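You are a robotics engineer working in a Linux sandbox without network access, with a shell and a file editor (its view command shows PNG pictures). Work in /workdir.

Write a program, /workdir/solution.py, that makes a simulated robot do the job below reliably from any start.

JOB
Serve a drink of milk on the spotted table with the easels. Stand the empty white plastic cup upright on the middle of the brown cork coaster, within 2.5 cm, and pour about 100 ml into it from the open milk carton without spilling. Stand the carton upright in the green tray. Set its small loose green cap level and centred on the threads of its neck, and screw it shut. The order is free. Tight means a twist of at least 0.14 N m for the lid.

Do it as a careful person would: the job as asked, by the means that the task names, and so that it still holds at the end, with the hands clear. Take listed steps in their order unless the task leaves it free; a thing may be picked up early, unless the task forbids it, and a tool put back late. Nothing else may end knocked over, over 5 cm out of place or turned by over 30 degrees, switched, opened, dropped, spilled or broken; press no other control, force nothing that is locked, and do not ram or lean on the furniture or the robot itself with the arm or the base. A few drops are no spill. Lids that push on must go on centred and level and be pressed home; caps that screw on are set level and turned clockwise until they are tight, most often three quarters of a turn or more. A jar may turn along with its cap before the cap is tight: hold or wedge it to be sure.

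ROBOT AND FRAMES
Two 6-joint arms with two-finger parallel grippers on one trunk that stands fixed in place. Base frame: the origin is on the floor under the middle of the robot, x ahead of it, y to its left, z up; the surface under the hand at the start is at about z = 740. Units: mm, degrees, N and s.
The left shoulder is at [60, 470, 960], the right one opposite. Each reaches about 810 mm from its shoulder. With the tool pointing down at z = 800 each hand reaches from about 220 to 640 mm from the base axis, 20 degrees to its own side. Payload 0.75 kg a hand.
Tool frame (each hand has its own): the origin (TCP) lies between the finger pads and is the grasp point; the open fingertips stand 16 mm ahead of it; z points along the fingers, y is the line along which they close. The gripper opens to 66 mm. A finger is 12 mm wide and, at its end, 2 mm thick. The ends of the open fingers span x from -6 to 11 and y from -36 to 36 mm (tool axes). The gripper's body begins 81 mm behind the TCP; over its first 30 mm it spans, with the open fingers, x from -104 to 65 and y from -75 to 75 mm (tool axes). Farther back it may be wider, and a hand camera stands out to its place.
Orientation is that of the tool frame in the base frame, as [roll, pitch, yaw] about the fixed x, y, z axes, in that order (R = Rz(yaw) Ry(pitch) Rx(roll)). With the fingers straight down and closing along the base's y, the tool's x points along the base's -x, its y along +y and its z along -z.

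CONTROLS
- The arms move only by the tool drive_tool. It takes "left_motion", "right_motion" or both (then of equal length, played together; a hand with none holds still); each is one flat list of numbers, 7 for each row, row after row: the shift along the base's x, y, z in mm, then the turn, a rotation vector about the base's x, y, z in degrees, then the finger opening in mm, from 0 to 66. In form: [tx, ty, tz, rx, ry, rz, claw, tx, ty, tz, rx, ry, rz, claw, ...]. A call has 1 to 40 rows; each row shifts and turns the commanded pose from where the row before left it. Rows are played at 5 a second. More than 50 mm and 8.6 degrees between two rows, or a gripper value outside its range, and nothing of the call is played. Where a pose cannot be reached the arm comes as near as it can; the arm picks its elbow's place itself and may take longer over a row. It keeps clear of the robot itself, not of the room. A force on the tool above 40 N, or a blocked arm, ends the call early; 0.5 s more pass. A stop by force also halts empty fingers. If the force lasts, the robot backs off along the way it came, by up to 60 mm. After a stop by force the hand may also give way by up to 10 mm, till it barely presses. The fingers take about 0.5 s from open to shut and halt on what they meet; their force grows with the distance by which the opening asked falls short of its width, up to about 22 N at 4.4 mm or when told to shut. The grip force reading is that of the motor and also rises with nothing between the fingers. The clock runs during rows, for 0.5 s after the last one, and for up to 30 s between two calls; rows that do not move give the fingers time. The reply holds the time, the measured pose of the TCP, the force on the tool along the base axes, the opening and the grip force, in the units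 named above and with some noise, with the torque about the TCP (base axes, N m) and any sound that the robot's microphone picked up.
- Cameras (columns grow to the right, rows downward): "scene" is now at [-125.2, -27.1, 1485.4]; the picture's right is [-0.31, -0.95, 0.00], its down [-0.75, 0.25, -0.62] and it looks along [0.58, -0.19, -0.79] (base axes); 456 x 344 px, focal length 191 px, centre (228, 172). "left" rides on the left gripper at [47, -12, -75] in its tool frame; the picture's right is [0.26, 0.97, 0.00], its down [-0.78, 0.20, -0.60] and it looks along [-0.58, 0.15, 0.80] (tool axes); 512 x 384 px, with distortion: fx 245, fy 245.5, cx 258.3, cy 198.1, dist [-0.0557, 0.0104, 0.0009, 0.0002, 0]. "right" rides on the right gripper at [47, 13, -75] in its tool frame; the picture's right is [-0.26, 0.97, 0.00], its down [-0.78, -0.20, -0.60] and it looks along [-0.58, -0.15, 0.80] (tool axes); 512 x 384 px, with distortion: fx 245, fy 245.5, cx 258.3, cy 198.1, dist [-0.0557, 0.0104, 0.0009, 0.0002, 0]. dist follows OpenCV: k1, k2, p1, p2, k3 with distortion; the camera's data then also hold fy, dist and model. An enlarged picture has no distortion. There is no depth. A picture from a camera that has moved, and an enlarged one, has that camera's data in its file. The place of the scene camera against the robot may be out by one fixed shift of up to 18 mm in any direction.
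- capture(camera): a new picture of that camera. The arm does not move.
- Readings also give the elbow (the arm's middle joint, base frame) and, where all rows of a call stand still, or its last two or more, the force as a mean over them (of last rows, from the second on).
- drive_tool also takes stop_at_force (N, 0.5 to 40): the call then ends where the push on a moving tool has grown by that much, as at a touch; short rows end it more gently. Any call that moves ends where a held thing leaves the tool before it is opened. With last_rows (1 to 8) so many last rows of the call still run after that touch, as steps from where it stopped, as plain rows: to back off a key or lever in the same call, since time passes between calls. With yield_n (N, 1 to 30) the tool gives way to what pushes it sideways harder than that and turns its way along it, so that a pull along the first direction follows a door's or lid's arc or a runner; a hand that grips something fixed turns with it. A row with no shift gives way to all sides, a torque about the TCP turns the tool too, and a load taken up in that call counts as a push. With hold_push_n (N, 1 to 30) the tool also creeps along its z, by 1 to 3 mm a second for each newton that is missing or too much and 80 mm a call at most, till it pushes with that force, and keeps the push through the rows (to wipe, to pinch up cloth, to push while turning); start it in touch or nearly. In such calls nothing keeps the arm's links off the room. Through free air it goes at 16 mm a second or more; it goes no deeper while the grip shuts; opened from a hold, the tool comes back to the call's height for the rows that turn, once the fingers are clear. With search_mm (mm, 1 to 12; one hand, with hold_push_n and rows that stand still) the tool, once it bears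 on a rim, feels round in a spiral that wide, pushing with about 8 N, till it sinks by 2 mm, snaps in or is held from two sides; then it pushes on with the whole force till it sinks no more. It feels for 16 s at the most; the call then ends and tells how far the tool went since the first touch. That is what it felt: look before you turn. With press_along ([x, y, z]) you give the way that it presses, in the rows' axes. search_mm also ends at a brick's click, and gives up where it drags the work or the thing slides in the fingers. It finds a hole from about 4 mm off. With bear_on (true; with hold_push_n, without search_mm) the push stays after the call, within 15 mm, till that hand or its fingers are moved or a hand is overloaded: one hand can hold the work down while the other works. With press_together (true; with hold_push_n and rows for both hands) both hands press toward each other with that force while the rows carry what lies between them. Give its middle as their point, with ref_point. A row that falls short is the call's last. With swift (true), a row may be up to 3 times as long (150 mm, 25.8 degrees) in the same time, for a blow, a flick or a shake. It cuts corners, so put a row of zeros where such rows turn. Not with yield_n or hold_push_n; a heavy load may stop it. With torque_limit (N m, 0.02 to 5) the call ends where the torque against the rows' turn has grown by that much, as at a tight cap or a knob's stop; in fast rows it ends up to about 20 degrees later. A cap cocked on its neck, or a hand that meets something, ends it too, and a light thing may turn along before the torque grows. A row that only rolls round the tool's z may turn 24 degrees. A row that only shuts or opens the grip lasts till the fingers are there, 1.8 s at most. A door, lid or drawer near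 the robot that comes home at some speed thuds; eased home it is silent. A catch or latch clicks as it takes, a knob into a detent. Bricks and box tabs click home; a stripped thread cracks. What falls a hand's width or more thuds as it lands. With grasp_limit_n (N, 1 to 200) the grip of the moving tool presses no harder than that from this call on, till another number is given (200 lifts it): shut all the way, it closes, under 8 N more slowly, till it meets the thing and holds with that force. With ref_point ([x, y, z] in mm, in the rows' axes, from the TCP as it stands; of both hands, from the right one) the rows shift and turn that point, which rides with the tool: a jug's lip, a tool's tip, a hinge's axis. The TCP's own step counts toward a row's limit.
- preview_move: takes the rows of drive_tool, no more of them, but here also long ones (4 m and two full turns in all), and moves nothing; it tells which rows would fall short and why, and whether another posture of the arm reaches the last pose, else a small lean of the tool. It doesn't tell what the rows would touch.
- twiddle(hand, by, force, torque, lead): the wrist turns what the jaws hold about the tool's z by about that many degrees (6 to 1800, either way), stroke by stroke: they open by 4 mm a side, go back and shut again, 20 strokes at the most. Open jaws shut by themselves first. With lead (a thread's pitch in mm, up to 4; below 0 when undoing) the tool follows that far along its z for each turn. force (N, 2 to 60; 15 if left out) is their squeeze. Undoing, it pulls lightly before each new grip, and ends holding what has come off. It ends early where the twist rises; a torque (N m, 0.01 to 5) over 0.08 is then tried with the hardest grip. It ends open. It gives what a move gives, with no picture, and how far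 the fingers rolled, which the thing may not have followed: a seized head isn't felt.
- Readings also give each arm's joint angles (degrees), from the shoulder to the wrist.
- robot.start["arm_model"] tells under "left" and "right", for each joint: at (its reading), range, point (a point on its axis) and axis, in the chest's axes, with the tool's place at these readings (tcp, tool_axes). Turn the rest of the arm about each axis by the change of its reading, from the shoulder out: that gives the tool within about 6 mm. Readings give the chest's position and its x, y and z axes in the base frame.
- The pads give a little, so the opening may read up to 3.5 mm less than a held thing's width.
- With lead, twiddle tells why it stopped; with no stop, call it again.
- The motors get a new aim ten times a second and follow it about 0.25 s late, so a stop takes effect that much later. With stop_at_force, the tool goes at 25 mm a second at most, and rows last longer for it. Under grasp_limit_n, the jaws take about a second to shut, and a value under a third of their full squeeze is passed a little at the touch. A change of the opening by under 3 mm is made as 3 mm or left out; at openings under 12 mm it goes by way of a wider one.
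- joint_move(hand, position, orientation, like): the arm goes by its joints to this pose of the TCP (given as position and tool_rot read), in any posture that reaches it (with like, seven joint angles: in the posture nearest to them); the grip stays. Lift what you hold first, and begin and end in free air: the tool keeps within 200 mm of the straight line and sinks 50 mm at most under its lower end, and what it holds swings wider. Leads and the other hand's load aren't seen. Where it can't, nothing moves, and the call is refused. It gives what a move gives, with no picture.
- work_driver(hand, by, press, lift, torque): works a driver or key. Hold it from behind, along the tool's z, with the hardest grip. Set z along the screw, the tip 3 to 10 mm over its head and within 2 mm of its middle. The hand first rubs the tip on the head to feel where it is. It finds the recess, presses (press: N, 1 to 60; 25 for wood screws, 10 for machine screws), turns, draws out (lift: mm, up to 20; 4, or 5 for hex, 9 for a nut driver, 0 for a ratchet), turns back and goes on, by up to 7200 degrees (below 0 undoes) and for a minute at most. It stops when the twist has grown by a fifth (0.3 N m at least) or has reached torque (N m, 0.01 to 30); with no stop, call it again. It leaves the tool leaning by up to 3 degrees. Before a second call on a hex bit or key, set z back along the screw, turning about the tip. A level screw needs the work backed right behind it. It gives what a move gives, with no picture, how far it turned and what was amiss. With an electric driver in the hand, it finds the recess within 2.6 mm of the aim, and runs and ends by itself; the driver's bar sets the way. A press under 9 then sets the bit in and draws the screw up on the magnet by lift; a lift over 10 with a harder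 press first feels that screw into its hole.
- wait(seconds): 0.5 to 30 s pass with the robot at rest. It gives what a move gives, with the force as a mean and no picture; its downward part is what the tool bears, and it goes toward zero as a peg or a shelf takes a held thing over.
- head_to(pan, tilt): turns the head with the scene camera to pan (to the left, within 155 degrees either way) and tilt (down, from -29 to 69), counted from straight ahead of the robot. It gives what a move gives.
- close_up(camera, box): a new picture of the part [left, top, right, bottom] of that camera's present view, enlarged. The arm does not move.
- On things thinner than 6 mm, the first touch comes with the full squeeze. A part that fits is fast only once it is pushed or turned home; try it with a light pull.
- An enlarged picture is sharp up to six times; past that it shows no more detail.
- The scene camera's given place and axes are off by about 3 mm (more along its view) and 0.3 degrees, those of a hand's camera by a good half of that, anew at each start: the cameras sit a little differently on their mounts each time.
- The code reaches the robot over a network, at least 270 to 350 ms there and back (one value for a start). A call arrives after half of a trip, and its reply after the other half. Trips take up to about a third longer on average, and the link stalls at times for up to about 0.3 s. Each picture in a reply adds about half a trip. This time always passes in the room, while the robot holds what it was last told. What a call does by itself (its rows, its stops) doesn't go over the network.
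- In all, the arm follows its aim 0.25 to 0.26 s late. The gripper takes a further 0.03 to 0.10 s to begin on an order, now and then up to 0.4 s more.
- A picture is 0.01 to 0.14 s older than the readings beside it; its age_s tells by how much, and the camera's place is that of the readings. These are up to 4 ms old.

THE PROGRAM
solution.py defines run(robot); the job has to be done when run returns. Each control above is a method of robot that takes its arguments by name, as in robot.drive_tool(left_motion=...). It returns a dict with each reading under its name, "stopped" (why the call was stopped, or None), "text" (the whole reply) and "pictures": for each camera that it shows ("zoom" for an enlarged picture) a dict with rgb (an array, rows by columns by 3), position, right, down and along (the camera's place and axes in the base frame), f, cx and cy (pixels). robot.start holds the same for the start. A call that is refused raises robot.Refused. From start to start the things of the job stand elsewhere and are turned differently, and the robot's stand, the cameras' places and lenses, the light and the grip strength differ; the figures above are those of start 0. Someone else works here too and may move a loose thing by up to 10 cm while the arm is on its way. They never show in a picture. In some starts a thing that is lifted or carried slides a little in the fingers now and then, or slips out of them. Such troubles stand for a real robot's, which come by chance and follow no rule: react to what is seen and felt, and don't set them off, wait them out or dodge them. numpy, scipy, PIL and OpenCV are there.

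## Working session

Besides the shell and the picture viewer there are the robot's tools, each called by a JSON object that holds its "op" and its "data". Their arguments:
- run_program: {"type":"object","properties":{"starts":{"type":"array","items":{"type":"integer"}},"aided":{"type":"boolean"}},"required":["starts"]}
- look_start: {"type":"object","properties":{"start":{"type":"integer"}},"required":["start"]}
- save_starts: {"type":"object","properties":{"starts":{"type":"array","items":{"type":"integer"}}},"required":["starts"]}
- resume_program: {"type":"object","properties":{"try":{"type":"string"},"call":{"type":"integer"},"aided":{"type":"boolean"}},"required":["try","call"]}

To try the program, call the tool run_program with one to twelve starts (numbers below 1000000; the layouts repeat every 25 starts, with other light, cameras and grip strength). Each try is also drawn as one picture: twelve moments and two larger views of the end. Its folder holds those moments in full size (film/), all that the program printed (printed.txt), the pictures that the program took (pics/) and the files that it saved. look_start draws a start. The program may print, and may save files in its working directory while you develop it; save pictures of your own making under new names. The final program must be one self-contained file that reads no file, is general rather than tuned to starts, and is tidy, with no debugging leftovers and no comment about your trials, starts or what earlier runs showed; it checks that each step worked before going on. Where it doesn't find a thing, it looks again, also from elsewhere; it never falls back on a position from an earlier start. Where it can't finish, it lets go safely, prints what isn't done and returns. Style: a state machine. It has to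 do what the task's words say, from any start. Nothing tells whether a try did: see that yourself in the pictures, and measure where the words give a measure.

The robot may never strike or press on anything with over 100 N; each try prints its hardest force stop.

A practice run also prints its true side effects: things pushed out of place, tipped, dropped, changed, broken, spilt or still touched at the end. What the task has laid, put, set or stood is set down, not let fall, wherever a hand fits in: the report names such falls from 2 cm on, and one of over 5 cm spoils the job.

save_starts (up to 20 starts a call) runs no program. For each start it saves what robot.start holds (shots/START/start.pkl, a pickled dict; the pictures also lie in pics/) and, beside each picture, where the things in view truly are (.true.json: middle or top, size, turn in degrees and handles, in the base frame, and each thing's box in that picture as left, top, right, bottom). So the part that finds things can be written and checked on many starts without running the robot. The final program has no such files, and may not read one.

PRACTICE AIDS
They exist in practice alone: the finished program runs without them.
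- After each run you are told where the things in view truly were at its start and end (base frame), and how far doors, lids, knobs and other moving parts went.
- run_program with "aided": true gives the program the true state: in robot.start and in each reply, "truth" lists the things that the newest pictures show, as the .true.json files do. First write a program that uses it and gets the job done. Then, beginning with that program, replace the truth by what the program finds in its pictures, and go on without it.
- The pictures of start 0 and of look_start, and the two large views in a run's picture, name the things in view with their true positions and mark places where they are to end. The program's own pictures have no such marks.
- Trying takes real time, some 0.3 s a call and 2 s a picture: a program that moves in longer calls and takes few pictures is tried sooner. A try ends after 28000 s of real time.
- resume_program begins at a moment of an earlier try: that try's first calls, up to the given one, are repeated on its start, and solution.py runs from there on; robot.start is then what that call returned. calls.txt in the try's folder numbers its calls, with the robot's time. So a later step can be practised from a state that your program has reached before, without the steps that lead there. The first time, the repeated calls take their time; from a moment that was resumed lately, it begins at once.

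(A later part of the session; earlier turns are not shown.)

```bash
cd /workdir && cat src/40_room.py src/45_milk.py src/50_plan.py
```

```text
# ---------------------------------------------------------------- the room

AMPLE, GOOD, FAIR, LEAST = 25.0, 14.0, 9.0, 2.0


class Room:
    """What the arms must keep clear of, as boxes with rounded upright edges."""

    def __init__(self, base):
        self.boxes = {"table": (Pose((600, 0, TABLE - 200)), (900, 2000, 200), 0),
                      "platform": (Pose(base + (-125, 0, 635)), (302, 700, 200), 0),
                      "head": (Pose(base + (-160, 0, 1480)), (130, 130, 130), 130)}

    def put(self, kind, pose):
        if kind is TRAY:
            for x, y in ((1, 0), (-1, 0), (0, 1), (0, -1)):
                self.boxes[f"tray {x} {y}"] = (pose @ Pose((98 * x, 78 * y, 12.5)), (2 if x else 100, 2 if y else 80, 12.5), 0)
        elif kind is not COASTER:
            self.boxes[kind.name] = (pose @ Pose((0, 0, kind.half[2])), kind.half, kind.half[0] * kind.round)
        if kind is CARTON:
            self.boxes["neck"] = (pose @ Pose((0, 0, CARTON_TOP)), (12, 12, NECK_TOP - CARTON_TOP), 12)

    def changed(self, kind, pose=None):
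        """A copy of the room with one thing elsewhere, or gone."""
        room = copy.copy(self)
        room.boxes = {name: box for name, box in self.boxes.items() if name not in (kind.name, "neck" * (kind is CARTON))}
        if pose is not None:
            room.put(kind, pose)
        return room

    def put_easel(self, number, front, low, high):
        """A ledge with the frame behind it, a board that leans back from it, and a picture on the board."""
        middle, half = (low + high) / 2, (high - low) / 2
        board = Pose((front + 13, middle, TABLE + 25), about_y(34))
        self.boxes[f"frame {number}"] = (Pose((front + 170, middle, TABLE + 25)), (168, half, 28), 0)
        self.boxes[f"board {number}"] = (board @ Pose((25, 0, 190)), (25, half, 190), 0)
        self.boxes[f"picture {number}"] = (board @ Pose((0, np.sign(middle) * 85, 225)), (19, half, 225), 0)

    def distances(self, balls, names):
        """How far each ball is from each of the named boxes."""
        poses, halves, rounds = zip(*(self.boxes[name] for name in names))
        rounds = np.array(rounds, float)[:, None]
        local = np.einsum("bnj,bji->bni", balls[:, :3] - np.array([pose.p for pose in poses])[:, None],
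                          np.array([pose.R for pose in poses]))
        out = np.abs(local) - np.array(halves, float)[:, None]
        flat = out[..., :2] + rounds[..., None]
        out = np.stack([length(np.maximum(flat, 0)) + np.minimum(flat.max(-1), 0) - rounds, out[..., 2]], -1)
        return length(np.maximum(out, 0)) + np.minimum(out.max(-1), 0) - balls[:, 3]

    def gaps(self, arm, path, opening=66.0, load=None, near=(), other=None):
        """Least distance, at each posture of a path, to the boxes and to the `other` arm's balls.

        The fingers and the load may come `near` the named boxes.
        """
        names = list(self.boxes)
        balls = np.array([arm.balls(q, opening) for q in path])
        exempt = np.arange(balls.shape[1]) < 2 * len(arm.FINGER)
        if load is not None:
            carried = np.array([np.c_[arm.tool(q).apply(load), np.zeros(len(load))] for q in path])
            balls, exempt = np.concatenate([balls, carried], 1), np.r_[exempt, [True] * len(load)]
        gaps = self.distances(balls.reshape(-1, 4), names).reshape(len(names), len(path), -1)
        least = np.where((np.isin(names, near)[:, None] & exempt)[:, None], np.inf, gaps).min((0, 2))
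        if other is not None:
            ours = balls[:, :, None]
            least = np.minimum(least, (length(ours[..., :3] - other[:, :3]) - ours[..., 3] - other[:, 3]).min((1, 2)) - 10)
        return least

    def merit(self, arm, path, *args, **options):
        """How much room a path leaves, to things and to the arm's limits; the scale is mm."""
        if path is None:
            return -np.inf
        return min(self.gaps(arm, path, *args, **options).min(), 2 * arm.ease(path), AMPLE)

    def route(self, arm, goal, other, margin=30.0):
        """Postures, joined by straight joint moves, that take an empty hand to the goal posture; or None.

        Two trees grow from the ends towards random postures and each other. Near the ends, less room is asked.
        """
        ends = np.array([arm.q, goal])
        room_at_ends = self.gaps(arm, ends, arm.claw, other=other) - 2
        tools = np.array([arm.tool(q).p for q in ends])

        def reach(start, end):
            """The part of a straight move that is free."""
            path = np.linspace(start, end, int(np.abs(end - start).max() / 2.5) + 2)
            away = length(np.array([arm.tool(q).p for q in path])[:, None] - tools)
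            need = np.minimum(margin, (room_at_ends + 0.12 * away).min(1))
            blocked = np.r_[False, self.gaps(arm, path[1:], arm.claw, other=other) < need[1:], True]
            return path[np.argmax(blocked) - 1], not blocked[:-1].any()

        def grow(tree, target):
            branch = min(tree, key=lambda branch: length((branch[-1] - target) * (3, 3, 2, 1, 1, 0.5)))
            end, arrived = reach(branch[-1], target)
            tree.append(branch + [end])
            return arrived

        random = np.random.default_rng(0)
        low = np.maximum(ends.min(0) - (20, 40, 40, 20, 20, 20), arm.chain.low + arm.MARGIN)
        high = np.minimum(ends.max(0) + (20, 5, 10, 20, 20, 20), arm.chain.high - 5)
        trees = [[[q]] for q in ends]
        for attempt in range(500):
            ours, theirs = trees[attempt % 2], trees[1 - attempt % 2]
            if attempt:
                grow(ours, ours[0][0] + random.uniform(0.2, 1) * (random.uniform(low, high) - ours[0][0]))
            if grow(theirs, ours[-1][-1]):
                break
        else:
            return None
        stops, route = trees[0][-1] + trees[1][-1][-2::-1], [ends[0]]
        while len(stops) > 1:
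            stops = stops[next((i for i in range(len(stops) - 1, 1, -1) if reach(stops[0], stops[i])[1]), 1):]
            route.append(stops[0])
        for part, joints, i in product((1, 0.5, 0.5, 0.3), ([2], [1], [0], [3, 4, 5]), range(1, len(route) - 1)):
            tighter = route[i].copy()
            tighter[joints] += part * ((route[i - 1] + route[i + 1]) / 2 - route[i])[joints]
            if reach(route[i - 1], tighter)[1] and reach(tighter, route[i + 1])[1]:
                route[i] = tighter
        return route[1:]


def surface(kind):
    """Points that stand for a carried thing."""
    half_x, half_y, half_z = kind.half
    if kind.round:
        return np.r_[circle(half_x, 2 * half_z, 12), circle(0.7 * half_x, 0, 8)]
    ring = np.r_[rectangle(half_x, half_y), rectangle(half_x / 3, half_y), [[half_x, 0, 0], [-half_x, 0, 0]]]
    return np.concatenate([ring + z * UP for z in np.linspace(0, 2 * half_z, 8)])


# ---------------------------------------------------------------- the milk in the cup

def wall_radius(height):
    return 22.0 + 12.0 * height / CUP_HEIGHT


def volume_at(level):
    """Millilitres that fill the cup to a height above its foot."""
    floor = 2.0
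    low, high = wall_radius(floor), wall_radius(level)
    return np.pi / 3000 * max(level - floor, 0) * (low ** 2 + low * high + high ** 2)


def far_wall(cup, eye, heights):
    """Points on the part of the inner wall that faces the eye, in rows of equal height."""
    angles = np.radians(heading_of(cup.p - eye) + np.linspace(-40, 40, 41))
    radii = wall_radius(heights)[:, None]
    return cup.p + np.stack([radii * np.cos(angles), radii * np.sin(angles), heights[:, None] + 0 * angles], -1)


class Gauge:
    """Reads the milk's level on the cup's far wall, against a picture of the empty cup."""

    HEIGHTS = np.arange(76, 2, -0.5)

    def __init__(self, cup, view):
        self.empty = self.unroll(cup, view, ())[0]

    def unroll(self, cup, view, hiders):
        """The wall's brightness by height and angle, and where it is in sight."""
        eye = view.pose.p
        wall = far_wall(cup, eye, self.HEIGHTS)
        pixels = view.project(wall)
        at_rim = view.on_level(pixels, cup.p[2] + CUP_HEIGHT)
        colour = view.sample(pixels)
        seen = (length((at_rim - cup.p)[..., :2]) < CUP_RADIUS - 2.5) & ~hidden(view, wall, hiders) & (colour.max(-1) > 35)
        return cv2.GaussianBlur(logs(colour).mean(-1), (0, 0), 1.5), seen

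    def read(self, cup, view, hiders):
        """Millilitres in the cup; 0 while no level shows."""
        light, seen = self.unroll(cup, view, hiders)
        change = light - self.empty
        rise = np.ma.masked_array(change[6:] - change[:-6], ~(seen[6:] & seen[:-6]))
        edge = np.where(rise.count(1) >= 10, np.ma.median(rise, 1).filled(0), 0)
        row = np.argmax(edge)
        return volume_at(self.HEIGHTS[row + 3]) if edge[row] > 0.07 else 0.0


# ---------------------------------------------------------------- planning

class Grasp:
    """A way to hold a thing: the tool's pose and the way out in the thing's frame, and what the fingers do.

    On the way in, the hand's camera looks at `shape` before it goes to each of the `stops`: a part
    of the way, and how exactly to stand there.
    """

    def __init__(self, kind, tool, way, opening, force, widths, penalty, stops, shape=None):
        self.kind, self.tool, self.way = kind, tool, np.array(way, float)
        self.stops, self.shape, self.depth_doubt = stops, shape or kind, 2.0 * (kind is CARTON)
        self.opening, self.force, self.widths, self.penalty = opening, force, widths, penalty
        self.before = tool.shifted(way)

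    def holds(self, opening):
        return self.widths[0] < opening < self.widths[1]


def rim_grasp(side, pitch, flipped):
    tool = Pose((0, side * 33.2, 71), turn([-side * 8.4, 0, 0]) @ aimed((0, 0, 0), 0, pitch, flipped).R)
    return Grasp(CUP, tool, -55 * tool.R[:, 2], 32, 8, (0.8, 12), 0.2 * (80 - pitch) + 2 * (not flipped), ((0.6, 2.5), (0, None)))


TOP_GRASPS = [Grasp(CARTON, aimed((0, 0, 165), 0, pitch, flipped), (0, 0, 65), 66, 200, (54, 63.5), 0.12 * abs(pitch - 75) + 1.5 * (not flipped), ((0.8, 1.3), (0, None)))
              for pitch, flipped in product((72, 88, 55, 38), (True, False))]
SIDE_GRASPS = [Grasp(CARTON, aimed((-7, 0, 97), 0, pitch), (-62, 0, 15), 66, 200, (54, 63.5), 0.1 * pitch, ((1, 1.3), (0.65, None), (0, None)), CARTON_BODY)
               for pitch in (5, 17, 29)]
RIM_GRASPS = [rim_grasp(*choice) for choice in product((1, -1), (80, 62), (True, False))]
CAP_GRASPS = [Grasp(CAP, aimed((0, 0, 17.5), 0, 90), (0, 0, 40), 44, 15, (22, 30), 0, ((0.4, 1.2), (0, 1.2)))]

Load = namedtuple("Load", "grasp hold origin")
Pick = namedtuple("Pick", "merit arm grasp pose before at")
Carry = namedtuple("Carry", "merit poses end")
Pour = namedtuple("Pour", "merit heading side ready")

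READY_TILT, FIRST_TILT, LAST_TILT = 55.0, 75.0, 110.0
CAP_HEADINGS = (15, -10, 40)
BENDS = [(0, 0.5), (70, 0.5), (-70, 0.5), (0, 0.15), (0, 0.85), (140, 0.5), (-140, 0.5)]
CARTON_SKIN = np.concatenate([np.linspace(a, b, 12) for z in (0, *range(112, 193, 8))
                              for a, b in zip(rectangle(45, 30.5, z), np.roll(rectangle(45, 30.5, z), 1, 0))])


def best_of(options, enough=GOOD):
    """The first option that is good enough, else the best that will do at all, else None."""
    best = None
    for option in options:
        if option is not None and option[0] > (best[0] if best else LEAST):
            best = option
            if option[0] >= enough:
                break
    return best


def plan_picks(room, arms, pose, grasps):
    """All ways to take a thing where it stands, the best first. `pose` in each is turned to suit the grasp."""
    kind, picks = grasps[0].kind, []
    for arm, grasp, yaw in product(arms, grasps, range(0, 360, 20 if kind.round else 180)):
        thing = pose @ Pose(R=about_z(yaw))
        for q in arm.postures(thing @ grasp.before):
            path = arm.line(q, thing @ grasp.tool, step=24)
            merit = room.merit(arm, path, grasp.opening, near=(kind.name, "neck", "table"))
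            if merit > LEAST:
                picks.append(Pick(merit, arm, grasp, thing, q, path[-1]))
    return sorted(picks, key=lambda pick: pick.grasp.penalty - pick.merit - 0.03 * pick.arm.ease(pick.at))


def plan_carry(room, arm, q, kind, hold, goal, other=None):
    """The lowest clear way for a held thing to a goal pose; `hold` is the tool's pose in the thing's frame."""
    ends, load = (arm.tool(q), goal @ hold), hold.local(surface(kind))
    across = np.cross(UP, ends[1].p - ends[0].p)
    across /= max(length(across), 1e-9)

    def ways():
        for height in (22, 45, 72, 108, 150, 235):
            high, over = (end.shifted(max(0, TABLE + height - end.apply(load)[:, 2].min()) * UP) for end in ends)
            rise = arm.line(q, high, step=24)
            for bend, turned in BENDS if rise and arm.postures(over) else ():
                middle = Pose((high.p + over.p) / 2 + bend * across, high.towards(over, turned).R)
                way = arm.line(rise[-1], middle, over, step=24)
                merit = room.merit(arm, way, 60, load, other=other)
                fall = merit > LEAST and arm.line(way[-1], ends[1], step=24)
                if fall:
                    merit = min(merit, room.merit(arm, rise + fall, 60, near=("table",), other=other))
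                    yield Carry(merit, [high, middle, over], fall[-1])

    return best_of(ways(), GOOD + 2)


def in_tray(tray, carton, margin=0.0):
    return bool(np.all(np.abs(tray.local(CARTON.corners(carton))[:, :2]) < np.array([100, 80]) - margin))


def tray_spots(tray, most_yaw=105):
    """Poses for the carton that leave room to the tray's walls."""
    for yaw, x, y in product(range(0, most_yaw + 1, 15), (0, -25, 25), (0, -25, 25, -48, 48)):
        spot = standing(*(tray.p[:2] + (x, y)), TABLE + TRAY_FLOOR, yaw)
        if in_tray(tray, spot, 12):
            yield spot


def spout(cup, pour, tilt):
    """The tilted carton's pose: its lip over the cup, its body just clear of the rim and the table."""
    R = about_z(pour.heading) @ about_y(tilt) @ about_z(-pour.side)
    lip = LIP_RADIUS * about_z(pour.side)[:, 0] + NECK_TOP * UP
    pose = Pose(cup.p - 8 * about_z(pour.heading)[:, 0] - R @ lip, R)
    points = pose.apply(CARTON_SKIN) - cup.p
    off_rim = np.maximum(length(points[:, :2]) - CUP_RADIUS - 6, 0)
    return pose.shifted(max(np.max(CUP_HEIGHT + 11 - 1.5 * off_rim - points[:, 2]), 22 - points[:, 2].min()) * UP)


def plan_pours(room, arm, hold, cup, scene):
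    """All ways to tilt the carton over the cup with the milk's level in view, the best first."""
    load, pours = hold.local(surface(CARTON)), []
    wall = far_wall(cup, scene.pose.p, np.array([35.0, 52.0])).reshape(-1, 3)
    for heading, side in product(range(40, 290, 15), range(-90, 91, 30)):
        pour = Pour(0, heading, side, None)
        for q in arm.postures(spout(cup, pour, READY_TILT) @ hold):
            poses = [spout(cup, pour, tilt) for tilt in (75, 92, LAST_TILT)]
            if np.any([hidden(scene, wall, [CARTON.corners(pose, 4)]) for pose in poses], 0).mean() > 0.4:
                break
            path = arm.line(q, *[pose @ hold for pose in poses], step=24)
            merit = room.merit(arm, path, 60, load, near=("cup",))
            if merit > LEAST:
                blocked = np.any([hidden(scene, wall, [CARTON.corners(pose, 4)]) for pose in poses], 0)
                for balls in (arm.balls(q, 60) for q in (path[-1], path[-5])):
                    off = np.cross(balls[:, None, :3] - scene.pose.p, unit(wall - scene.pose.p))
                    blocked |= np.any(length(off) < balls[:, 3:] + 3, 0)
                pours.append(Pour(min(merit, AMPLE - 45 * blocked.mean()), heading, side, q))
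    return sorted((pour for pour in pours if pour.merit > LEAST), key=lambda pour: -pour.merit - 0.07 * abs(pour.side))


def plan_way_to_pour(room, arm, q, hold, cup, pours):
    """The best of the pours that the carton can be carried to from posture q, as (merit, pour, carry), or None."""
    def ways():
        for pour in [pour for pour in pours if pour.ready[4] * q[4] > 0][:5]:
            carry = plan_carry(room, arm, q, CARTON, hold, spout(cup, pour, READY_TILT))
            if carry and np.abs(carry.end - pour.ready).max() < 5:
                yield min(pour.merit, carry.merit), pour, carry

    return best_of(ways())


def plan_serving(room, arm, spots, cup, scene, reach=lambda spot: (AMPLE,)):
    """A side pick of the carton, at one of the spots, that leads to a pour: (merit, pick, how it gets there), or None."""
    empty = room.changed(CARTON)
    pours = {grasp: plan_pours(empty, arm, grasp.tool, cup, scene) for grasp in SIDE_GRASPS}

    def promise(pick):
        return min(pick.merit, max((pour.merit for pour in pours[pick.grasp] if pour.ready[4] * pick.at[4] > 0), default=0))

    def ways():
        picks = [pick for spot in spots for pick in plan_picks(room.changed(CARTON, spot), [arm], spot, SIDE_GRASPS) if promise(pick)]
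        for pick in sorted(picks, key=lambda pick: pick.grasp.penalty - promise(pick) - 0.03 * arm.ease(pick.at)):
            move = reach(pick.pose)
            if move:
                way = plan_way_to_pour(empty, arm, pick.at, pick.grasp.tool, cup, pours[pick.grasp])
                yield way and (min(pick.merit, move[0], way[0]), pick, move)

    return best_of(islice(ways(), 15))


def plan_move(room, picks, goals, other=None):
    """The best pick and the goal to which it carries a thing, as (merit, pick, goal), or None."""
    def ways():
        for pick in picks:
            arm, grasp, empty = pick.arm, pick.grasp, room.changed(pick.grasp.kind)
            for goal in goals(pick.pose):
                for q in arm.postures(goal @ grasp.before):
                    merit = empty.merit(arm, arm.line(q, goal @ grasp.tool, step=24), near=("table",))
                    if merit > LEAST and q[4] * pick.at[4] > 0:
                        carry = plan_carry(empty, arm, pick.at, grasp.kind, grasp.tool, goal, other)
                        yield carry and (min(pick.merit, carry.merit, merit), pick, goal)

    return best_of(islice(ways(), 8))


def plan_staging(room, arms, at, cup, scene):
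    """A move of the carton into the tray, best to where the right hand can take it to pour: (merit, pick, goal), or None."""
    picks = plan_picks(room, arms, at[CARTON], TOP_GRASPS)
    spots = list(tray_spots(at[TRAY]))
    serving = plan_serving(room.changed(CUP, cup), arms[0], spots, cup, scene,
                           lambda spot: plan_move(room, picks, lambda _: (spot, spot @ Pose(R=about_z(180)))))
    if serving and serving[0] > FAIR:
        return serving[2]
    anywhere = plan_move(room, picks, lambda _: (spot @ Pose(R=about_z(yaw)) for spot in spots for yaw in (0, 120, 180, 300)
                                                 if in_tray(at[TRAY], spot @ Pose(R=about_z(yaw)), 12)))
    return serving[2] if serving and (anywhere is None or in_tray(at[TRAY], at[CARTON])) else anywhere


def plan_stands(room, arms, at):
    """Places in the tray where the right hand can hold the carton while the left one caps it, the best first."""
    (right, left), stands = arms, []
    grasp, hold, _ = right.load
    for spot in tray_spots(at[TRAY]):
        there = room.changed(CARTON, spot)
        for q in right.postures(spot @ hold):
            merit = there.merit(right, right.line(q, (spot @ hold).shifted(spot.R @ grasp.way), step=24), near=("carton", "table"))
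            capping = left.postures(aimed(spot.apply((NECK_TOP + 10) * UP), 0, 90))
            if merit > LEAST and q[4] * right.q[4] > 0 and capping:
                rolls = [np.r_[capping[0][:5], roll] for roll in range(-180, 180, 20)]
                merit = min(merit, there.gaps(left, rolls, 38, near=("carton", "neck"), other=right.balls(q, 60)).min())
                off_cap = length(CARTON.corners(spot)[:, :2] - at[CAP].p[:2]).min() - 85 if CAP in at else AMPLE
                stands.append((min(merit, off_cap, GOOD + 6) + 0.02 * min(off_cap, 50) + 0.03 * right.ease(q), spot))
    return [spot for _, spot in sorted(stands, key=lambda stand: -stand[0])[:12]]
```

```bash
cd /workdir && cat src/60_skills.py src/70_job.py
```

```text
# ---------------------------------------------------------------- looking and handling

class Eyes:
    """Keeps track of where the things stand."""

    SURE = {CARTON: 0.55, CUP: 0.5, TRAY: 0.35, COASTER: 0.35, CAP: 0.55}

    def __init__(self, robot):
        self.robot, self.cloth, self.at = robot, Cloth(), {}
        self.arms = self.right, self.left = Arm(robot, "right"), Arm(robot, "left")
        self.scene = self.furniture = None

    @property
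    def room(self):
        room = self.furniture
        for kind, pose in self.at.items():
            room = room.changed(kind, pose)
        return room

    def zoom(self, point, radius):
        reply = self.robot.close_up(camera="scene", box=self.scene.box(np.array(point, float), radius))
        return View(reply["pictures"]["zoom"]).placed(self.scene.pose)

    def zoom_on(self, kind, pose):
        return self.zoom(pose.apply(kind.level * UP), length(kind.half[:2]))

    def overview(self):
        return [self.zoom((430, y, TABLE), 250) for y in (260, -260)]

    def sight(self, arm):
        """A picture from a hand's camera, by which its readings are corrected as well."""
        picture = self.robot.capture(camera=arm.side)["pictures"][arm.side]
        if not arm.load or arm.load.grasp.kind is CAP:
            arm.sight(picture, self.cloth)
        return arm.view(picture)

    def hiders(self, kind):
        """The tall things that may stand in front of this one."""
        poses = {**{arm.load.grasp.kind: arm.carried for arm in self.arms if arm.load}, **self.at}
        taller = {CARTON: (), CUP: (CARTON,)}.get(kind, (CARTON, CUP))
        return [tall.corners(poses[tall], 1) for tall in taller if tall in poses]

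    def level(self, kind, pose):
        """The height on which a thing stands at that place."""
        for support, top in ((TRAY, TRAY_FLOOR), (COASTER, COASTER_HEIGHT)):
            if kind not in (TRAY, COASTER) and support in self.at:
                if np.all(np.abs(self.at[support].local(pose.p)[:2]) < support.half[:2]):
                    return TABLE + top
        return TABLE

    def confirm(self, kind, guess, view=None, extra=0.0):
        """Takes the thing's pose from a close view of the guessed place, if it shows there."""
        pose = standing(*guess.p[:2], self.level(kind, guess), guess.yaw)
        pose, share = kind.fit(pose, [view or self.zoom_on(kind, pose)], hiders=self.hiders(kind))
        if share > self.SURE[kind] + extra:
            self.at[kind] = pose
        return share > self.SURE[kind] + extra

    def find(self, kind, views=None):
        """Looks for a thing where it was, then all over the table; tells whether it was found."""
        if kind in self.at and self.confirm(kind, self.at[kind], extra=0.12):
            return True
        found = kind.search(views or self.overview(), self.hiders(kind))
        return found is not None and self.confirm(kind, found[0])

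    def still_there(self, kind):
        before = self.at[kind]
        if not self.find(kind) or length(self.at[kind].p - before.p) > 7:
            raise Trouble(f"the {kind.name} is not where it was")

    def follow_load(self, arm, shape, view, doubt, least=0.0):
        """Learns how the load lies in the hand now, if that differs by more than `least`."""
        expected = arm.carried
        pose, share = shape.refit(expected, [view], doubt, 0.65)
        if share > 0.4 and length(expected.gap(pose)) > least:
            arm.load = arm.load._replace(hold=pose.inverse() @ arm.pose)


class Hands(Eyes):
    """Moves the arms about, takes things and sets them down."""

    PARKING = {"right": (250, -560, 1080), "left": (230, 400, 1080)}
    LOOKOUTS = {"right": [(340, -230, 1060), (260, -60, 1060)], "left": [(300, 220, 1060), (330, 20, 1060)]}

    def other(self, arm):
        other = self.left if arm is self.right else self.right
        return other.balls(other.q, other.opening)

    @staticmethod
    def swing(arm, q):
        if q[4] * arm.q[4] < 0 or min(abs(q[4]), abs(arm.q[4])) < 15:
            arm.jump(q)
        else:
            arm.follow(np.linspace(arm.q, q, 20), 1.15)

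    def travel(self, arm, goal, check=False):
        """Takes an empty hand to a posture; with `check`, it stops short to correct its readings."""
        route = self.room.route(arm, goal, self.other(arm))
        if route is None:
            raise Trouble("no free way for the arm")
        for q in route[:-1]:
            self.swing(arm, q)
        if check:
            pose, there = arm.tool(goal), arm.balls(goal, 0)[:, :3]
            far = [q for q in np.linspace(arm.q, goal, 60)[5:] if length(arm.balls(q, 0)[:, :3] - there).max() > 70]
            if far:
                self.swing(arm, far[-1])
                self.sight(arm)
                goal = arm.chain.solve(pose.shifted(-arm.error[6:]), goal)
        self.swing(arm, goal)

    def hover(self, arm, point):
        """Takes an empty hand, pointing down, to a place high above the table."""
        pose = aimed(point, 0, 90)
        if length(arm.pose.gap(pose)) > 30:
            self.travel(arm, max(arm.postures(pose), key=lambda q: q[4]))

    def park(self):
        for arm in self.arms[::-1]:
            if not arm.load:
                self.hover(arm, self.PARKING[arm.side])

    def look_round(self, kind):
        """Looks for a thing with the free hands' cameras."""
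        for arm in (self.arms if kind is not CAP else self.arms[::-1]):
            for point in () if arm.load else self.LOOKOUTS[arm.side]:
                self.hover(arm, point)
                view = self.sight(arm)
                found = kind.search([view], self.hiders(kind))
                if found and self.confirm(kind, found[0], view):
                    return self.park()
            self.park()
        raise Trouble(f"the {kind.name} can't be found")

    def aim(self, arm, grasp, pose):
        """The pose of a thing as the hand's camera sees it from close by."""
        kind, view = grasp.kind, self.sight(arm)
        seen, share = grasp.shape.fit(pose, [view], (5, 5, grasp.depth_doubt, 0, 0, 2 * (not kind.round)), (9, 6, 4, 2.5, 1.5, 1.5))
        if share < 0.35:
            raise Trouble(f"the {kind.name} is not in front of the hand")
        return seen

    def take(self, pick):
        arm, grasp, pose = pick.arm, pick.grasp, pick.pose
        arm.claw = grasp.opening
        self.travel(arm, pick.before, check=True)
        arm.exit = arm.pose, grasp.opening
        for part, within in grasp.stops:
            pose = self.aim(arm, grasp, pose)
            arm.go(pose @ grasp.tool.shifted(part * grasp.way), speed=0.35, within=within)
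        if length(arm.pose.p - (pose @ grasp.tool).p) > 7:
            raise Trouble(f"the fingers did not get round the {grasp.kind.name}")
        arm.grip(0, grasp.force)
        if not grasp.holds(arm.opening):
            raise Trouble(f"the {grasp.kind.name} is not between the fingers")
        arm.load, arm.exit = Load(grasp, pose.inverse() @ arm.pose, self.at.pop(grasp.kind)), None

    def carry(self, arm, carry):
        self.at.pop(arm.load.grasp.kind, None)
        arm.go(carry.poses[0], speed=0.4, within=5)
        arm.go(*carry.poses[1:], speed=0.7)
        if not arm.load.grasp.holds(arm.opening):
            raise Trouble(f"the {arm.load.grasp.kind.name} has slipped")

    def carry_to(self, arm, goals):
        """Carries the load to above the first goal that there is a good way to; returns that goal."""
        grasp, hold, _ = arm.load
        room = self.room.changed(grasp.kind)
        ways = ((plan_carry(room, arm, arm.q, grasp.kind, hold, goal, self.other(arm)), goal) for goal in goals)
        best = best_of(carry and (carry.merit, carry, goal) for carry, goal in ways)
        if best is None:
            raise Trouble(f"no free way for the {grasp.kind.name}")
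        self.carry(arm, best[1])
        return best[2]

    def set_down(self, arm, goal):
        """Lowers the load onto a place below it, until it stands there."""
        kind = arm.load.grasp.kind
        arm.go((goal @ arm.load.hold).shifted(9 * UP), speed=0.35)
        if not arm.lower(arm.carried.p[2] - goal.p[2], 5.0):
            raise Trouble(f"the {kind.name} finds nothing to stand on")
        arm.relax()
        self.at[kind] = standing(*arm.carried.p[:2], goal.p[2], arm.carried.yaw)

    def release(self, arm):
        """Opens the hand and backs it out the way it came."""
        if arm.load:
            grasp = arm.load.grasp
            arm.load, arm.exit = None, (arm.pose @ grasp.tool.inverse() @ grasp.before, grasp.opening)
        if arm.exit:
            (pose, opening), arm.exit = arm.exit, None
            arm.grip(opening)
            arm.go(pose, speed=0.4)


# ---------------------------------------------------------------- the job

class Job(Hands):
    """The state machine. Each state is a method that returns the next one; `choose` goes by what is seen."""

    DRINK, ENOUGH, TIGHT = 100.0, 92.0, 0.24

    def __init__(self, robot):
        super().__init__(robot)
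        self.gauge, self.milk, self.served, self.shut = None, 0.0, False, False
        self.goal, self.stagings = None, 0

    def work(self):
        state, troubles = self.begin, Counter()
        for _ in range(150):
            try:
                state = state()
            except (Trouble, self.robot.Refused) as trouble:
                print(f"{state.__name__}: {trouble}")
                troubles[state] += 1
                state = self.recover if troubles[state] < 5 else None
            if state is None:
                break
        self.wind_up()

    def off_centre(self):
        return length((self.at[CUP].p - self.at[COASTER].p)[:2])

    def holding(self, grasps):
        return next((arm for arm in self.arms if arm.load and arm.load.grasp in grasps), None)

    # ---- finding out what is to do

    def begin(self):
        """Ties cameras and arms to the cloth, clears the view, and maps the furniture."""
        pictures = self.robot.start["pictures"]
        if self.scene is None and self.cloth.locate([View(pictures["scene"])], 1.0, 14):
            for arm in self.arms:
                arm.sight(pictures[arm.side], self.cloth)
        for arm in self.arms:
            arm.jump(arm.chain.solve(aimed(self.PARKING[arm.side], 0, 90), arm.q))
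        self.robot.head_to(pan=0, tilt=50)
        self.scene = View(self.robot.capture(camera="scene")["pictures"]["scene"])
        views = self.overview()
        located = self.cloth.locate(views, 1.0, 17)
        if located is None:
            raise Trouble("the spotted table is not in view")
        self.scene = self.scene.placed(located[0])
        views = [view.placed(located[0]) for view in views]
        for arm in self.arms:
            if arm.sighted_at is None:
                self.sight(arm)
        for kind in KINDS:
            self.find(kind, views)
        self.furniture = Room(self.right.error[6:] * (1, 1, 0))
        for number, easel in enumerate(find_easels(views, self.hiders(CUP))):
            self.furniture.put_easel(number, *easel)
        for kind in KINDS:
            if kind not in self.at:
                self.look_round(kind)
        return self.choose

    def survey(self):
        """Finds all things anew that no hand holds."""
        self.park()
        held = [arm.load.grasp.kind for arm in self.arms if arm.load]
        for kind in KINDS:
            if kind is CAP and self.shut:
                self.at.pop(CAP, None)
            elif kind not in held and not self.find(kind):
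                self.at.pop(kind, None)
                self.look_round(kind)
        return self.choose

    def choose(self):
        cup_placed = CUP in self.at and self.off_centre() < (22 if self.milk else 14)
        carton_placed = CARTON in self.at and in_tray(self.at[TRAY], self.at[CARTON], 2)
        if self.holding(TOP_GRASPS):
            return self.set_carton
        if self.holding(RIM_GRASPS):
            return self.set_cup
        if self.holding(SIDE_GRASPS):
            if cup_placed and not self.served:
                return self.pour
            if not carton_placed:
                return self.stand_carton
            if self.shut or not self.served:
                return self.let_go
            return self.seat_cap if self.holding(CAP_GRASPS) else self.take_cap
        if not carton_placed:
            return self.take_carton_by_top
        if not cup_placed:
            return self.take_cup
        return self.take_carton if not self.shut else None

    def recover(self):
        """Frees the hands that hold nothing any more."""
        for arm in self.arms:
            arm.read(self.robot.wait(seconds=0.5))
            if not arm.load or not arm.load.grasp.holds(arm.opening):
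                self.release(arm)
        return self.survey if self.furniture else self.begin

    # ---- the carton goes into the tray first: that clears the way, and turns it for the pouring hand

    def take_carton_by_top(self):
        cup = self.at[COASTER].shifted(COASTER_HEIGHT * UP)
        move = plan_staging(self.room, self.arms, self.at, cup, self.scene)
        if move is None:
            raise Trouble("no way to move the carton")
        self.goal = self.at[TRAY].inverse() @ move[2]
        self.take(move[1])
        self.stagings += 1
        return self.set_carton

    def set_carton(self):
        arm, tray = self.holding(TOP_GRASPS), self.at[TRAY]
        goal = self.carry_to(arm, [tray @ self.goal, *islice(tray_spots(tray, 360), 0, None, 7)])
        self.still_there(TRAY)
        self.set_down(arm, goal)
        self.release(arm)
        return self.survey

    # ---- the cup

    def cup_goals(self, cup):
        return [standing(*self.at[COASTER].p[:2], TABLE + COASTER_HEIGHT, cup.yaw + swivel) for swivel in (0, -40, 40)]

    def take_cup(self):
        move = plan_move(self.room, plan_picks(self.room, self.arms, self.at[CUP], RIM_GRASPS), self.cup_goals)
        if move is None:
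            raise Trouble("no way to move the cup")
        self.take(move[1])
        return self.set_cup

    def set_cup(self):
        arm = self.holding(RIM_GRASPS)
        goal = self.carry_to(arm, self.cup_goals(arm.carried))
        self.set_down(arm, goal)
        self.release(arm)
        return self.survey

    # ---- the milk

    def take_carton(self):
        """Takes the carton by its sides: to pour from it, or to hold it while it is capped."""
        room, carton = self.room, self.at[CARTON]
        if self.served:
            plan = best_of((pick.merit, pick) for pick in plan_picks(room, [self.right], carton, SIDE_GRASPS))
        else:
            plan = plan_serving(room, self.right, [carton], self.at[CUP], self.scene)
        if plan is None or plan[0] < FAIR - 3 * self.stagings:
            return self.take_carton_by_top
        self.take(plan[1])
        return self.choose

    def pour(self):
        arm, room = self.right, self.room.changed(CARTON)
        cup, hold = self.at[CUP], arm.load.hold
        way = plan_way_to_pour(room, arm, arm.q, hold, cup, plan_pours(room, arm, hold, cup, self.scene))
        if way is None:
            raise Trouble("no way to pour")
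        _, pour, carry = way
        self.gauge = self.gauge or Gauge(cup, self.zoom_on(CUP, cup))
        self.carry(arm, carry)
        self.tilt_to(pour, READY_TILT)
        self.still_there(CUP)
        try:
            self.fill(pour)
        finally:
            if arm.load.grasp.holds(arm.opening):
                arm.go(*[spout(cup, pour, tilt) @ arm.load.hold for tilt in (70, READY_TILT)], speed=0.6)
        return self.choose

    def tilt_to(self, pour, tilt, speed=0.4):
        """Tilts the carton over the cup and looks: how it lies in the hand, and how much milk there is."""
        arm, cup = self.right, self.at[CUP]
        arm.go(spout(cup, pour, tilt) @ arm.load.hold, speed=speed)
        view = self.zoom(cup.p + 90 * UP, 60)
        self.follow_load(arm, CARTON, view, (4, 4, 4, 2, 2, 2), least=2.0)
        return self.gauge.read(cup, view, [CARTON.corners(arm.carried, 3)])

    def fill(self, pour):
        """Tilts on by small steps, holds the flow to a trickle, and stops ahead of the mark."""
        tilt, flow = FIRST_TILT, 0.0
        self.tilt_to(pour, 65)
        while not self.served:
            since = self.right.time
            milk = self.tilt_to(pour, tilt)
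            span = self.right.time - since
            milk = milk if milk > self.milk - 10 else self.milk + flow * span
            flow, self.milk = max(milk - self.milk, 0) / span, milk
            dry = tilt >= LAST_TILT and flow < 0.5
            if milk + 1.4 * flow > self.DRINK + 1 or dry:
                self.tilt_to(pour, tilt - 14, speed=1.0)
                self.robot.wait(seconds=3)
                self.milk, flow = self.tilt_to(pour, tilt - 14) or milk, 0.0
                self.served = self.milk > self.ENOUGH or dry
            else:
                wanted = np.clip((self.DRINK - milk) / 8, 2.5, 6)
                tilt = min(tilt + np.clip(0.3 * (wanted - flow), -1.5, 1.2), LAST_TILT)

    def stand_carton(self):
        arm = self.right
        self.find(TRAY)
        goal = self.carry_to(arm, plan_stands(self.room.changed(CARTON), self.arms, self.at))
        self.follow_load(arm, CARTON, self.zoom_on(CARTON, arm.carried), (4, 4, 4, 2, 2, 2))
        self.still_there(TRAY)
        self.set_down(arm, goal)
        if not self.confirm(CARTON, self.at[CARTON]):
            raise Trouble("the carton does not stand as it should")
        return self.choose

    # ---- the cap

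    def over_neck(self, _=None):
        neck = self.at[CARTON].apply(NECK_TOP * UP)
        return [standing(*neck[:2], neck[2] + 28, heading) for heading in CAP_HEADINGS]

    def take_cap(self):
        if not self.find(CAP):
            raise Trouble("the cap is not to be seen")
        picks = plan_picks(self.room, [self.left], self.at[CAP], CAP_GRASPS)
        move = plan_move(self.room, picks, self.over_neck, self.other(self.left))
        if move is None:
            return self.stand_carton
        self.take(move[1])
        return self.seat_cap

    def measure_cap(self):
        """Sees cap and neck from two sides; returns the shift that would lay the cap's rim on the neck's."""
        arm = self.left
        views = [self.sight(arm), self.zoom_on(CARTON, self.at[CARTON].shifted(20 * UP))]
        cap, share = CAP.refit(arm.carried, views, (4, 4, 4, 0.5, 0.5, 0), 0.55)
        carton, carton_share = CARTON.fit(self.at[CARTON], views, (4, 4, 4, 1, 1, 2), hiders=[CAP.corners(cap)])
        if share < 0.3 or carton_share < 0.3:
            raise Trouble("cap and neck are not both to be seen")
        arm.load, self.at[CARTON] = arm.load._replace(hold=cap.inverse() @ arm.pose), carton
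        return carton.apply(NECK_TOP * UP) - cap.p

    def seat_cap(self):
        arm = self.left
        self.carry_to(arm, self.over_neck())
        level = aimed((0, 0, 0), arm.carried.yaw, 90).R
        for _ in range(4):
            for height in (12, 4):
                arm.go(Pose(self.measure_cap() + arm.pose.p + height * UP, level), speed=0.3, within=0.8)
            arm.lower(9, 3.0)
            miss = self.measure_cap()
            if miss[2] > 2.5 and length(miss[:2]) < 3:
                return self.screw_cap
            arm.go(arm.pose.shifted(14 * UP), speed=0.3)
        raise Trouble("the cap does not go onto the threads")

    def screw_cap(self):
        """Turns the cap, with a new grip where the wrist's travel ends, until its twist says tight."""
        arm, turned = self.left, 0.0
        while arm.twist < self.TIGHT:
            if turned > 1100 or not arm.load.grasp.holds(arm.opening):
                raise Trouble("the cap does not get tight")
            travel = arm.read_q[5] - arm.chain.low[5] - 12
            if travel < 10:
                arm.relax()
                arm.grip(arm.load.grasp.opening - 6)
                arm.roll(-200)
                arm.grip(0, arm.load.grasp.force)
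            else:
                step = min(travel, 45 if turned < 180 and arm.twist < 0.07 else 12)
                arm.roll(step)
                turned += step
        self.shut = True
        return self.let_go

    # ---- the end

    def let_go(self):
        for arm in self.arms[::-1]:
            if arm.load:
                arm.relax()
                self.release(arm)
        return self.survey

    def wind_up(self):
        """Puts down what is still held, and tells what is not done."""
        for arm in self.arms[::-1]:
            try:
                if arm.load and arm.load.grasp.holds(arm.opening) and arm.load.grasp.kind not in self.at:
                    self.set_down(arm, self.carry_to(arm, [arm.load.origin]))
                self.release(arm)
            except (Trouble, self.robot.Refused) as trouble:
                print(f"the {arm.side} hand could not be freed: {trouble}")
        known = self.at.keys()
        done = {"the cup is not on the coaster": {CUP, COASTER} <= known and self.off_centre() < 25,
                f"the cup holds only {self.milk:.0f} ml": self.milk > self.ENOUGH,
                "the carton is not in the tray": {CARTON, TRAY} <= known and in_tray(self.at[TRAY], self.at[CARTON]),
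                "the cap is not screwed on": self.shut}
        missing = [words for words, true in done.items() if not true]
        print("Not done: " + "; ".join(missing) if missing else f"Done: {self.milk:.0f} ml served, carton shut and in the tray.")


def run(robot):
    Job(robot).work()
```

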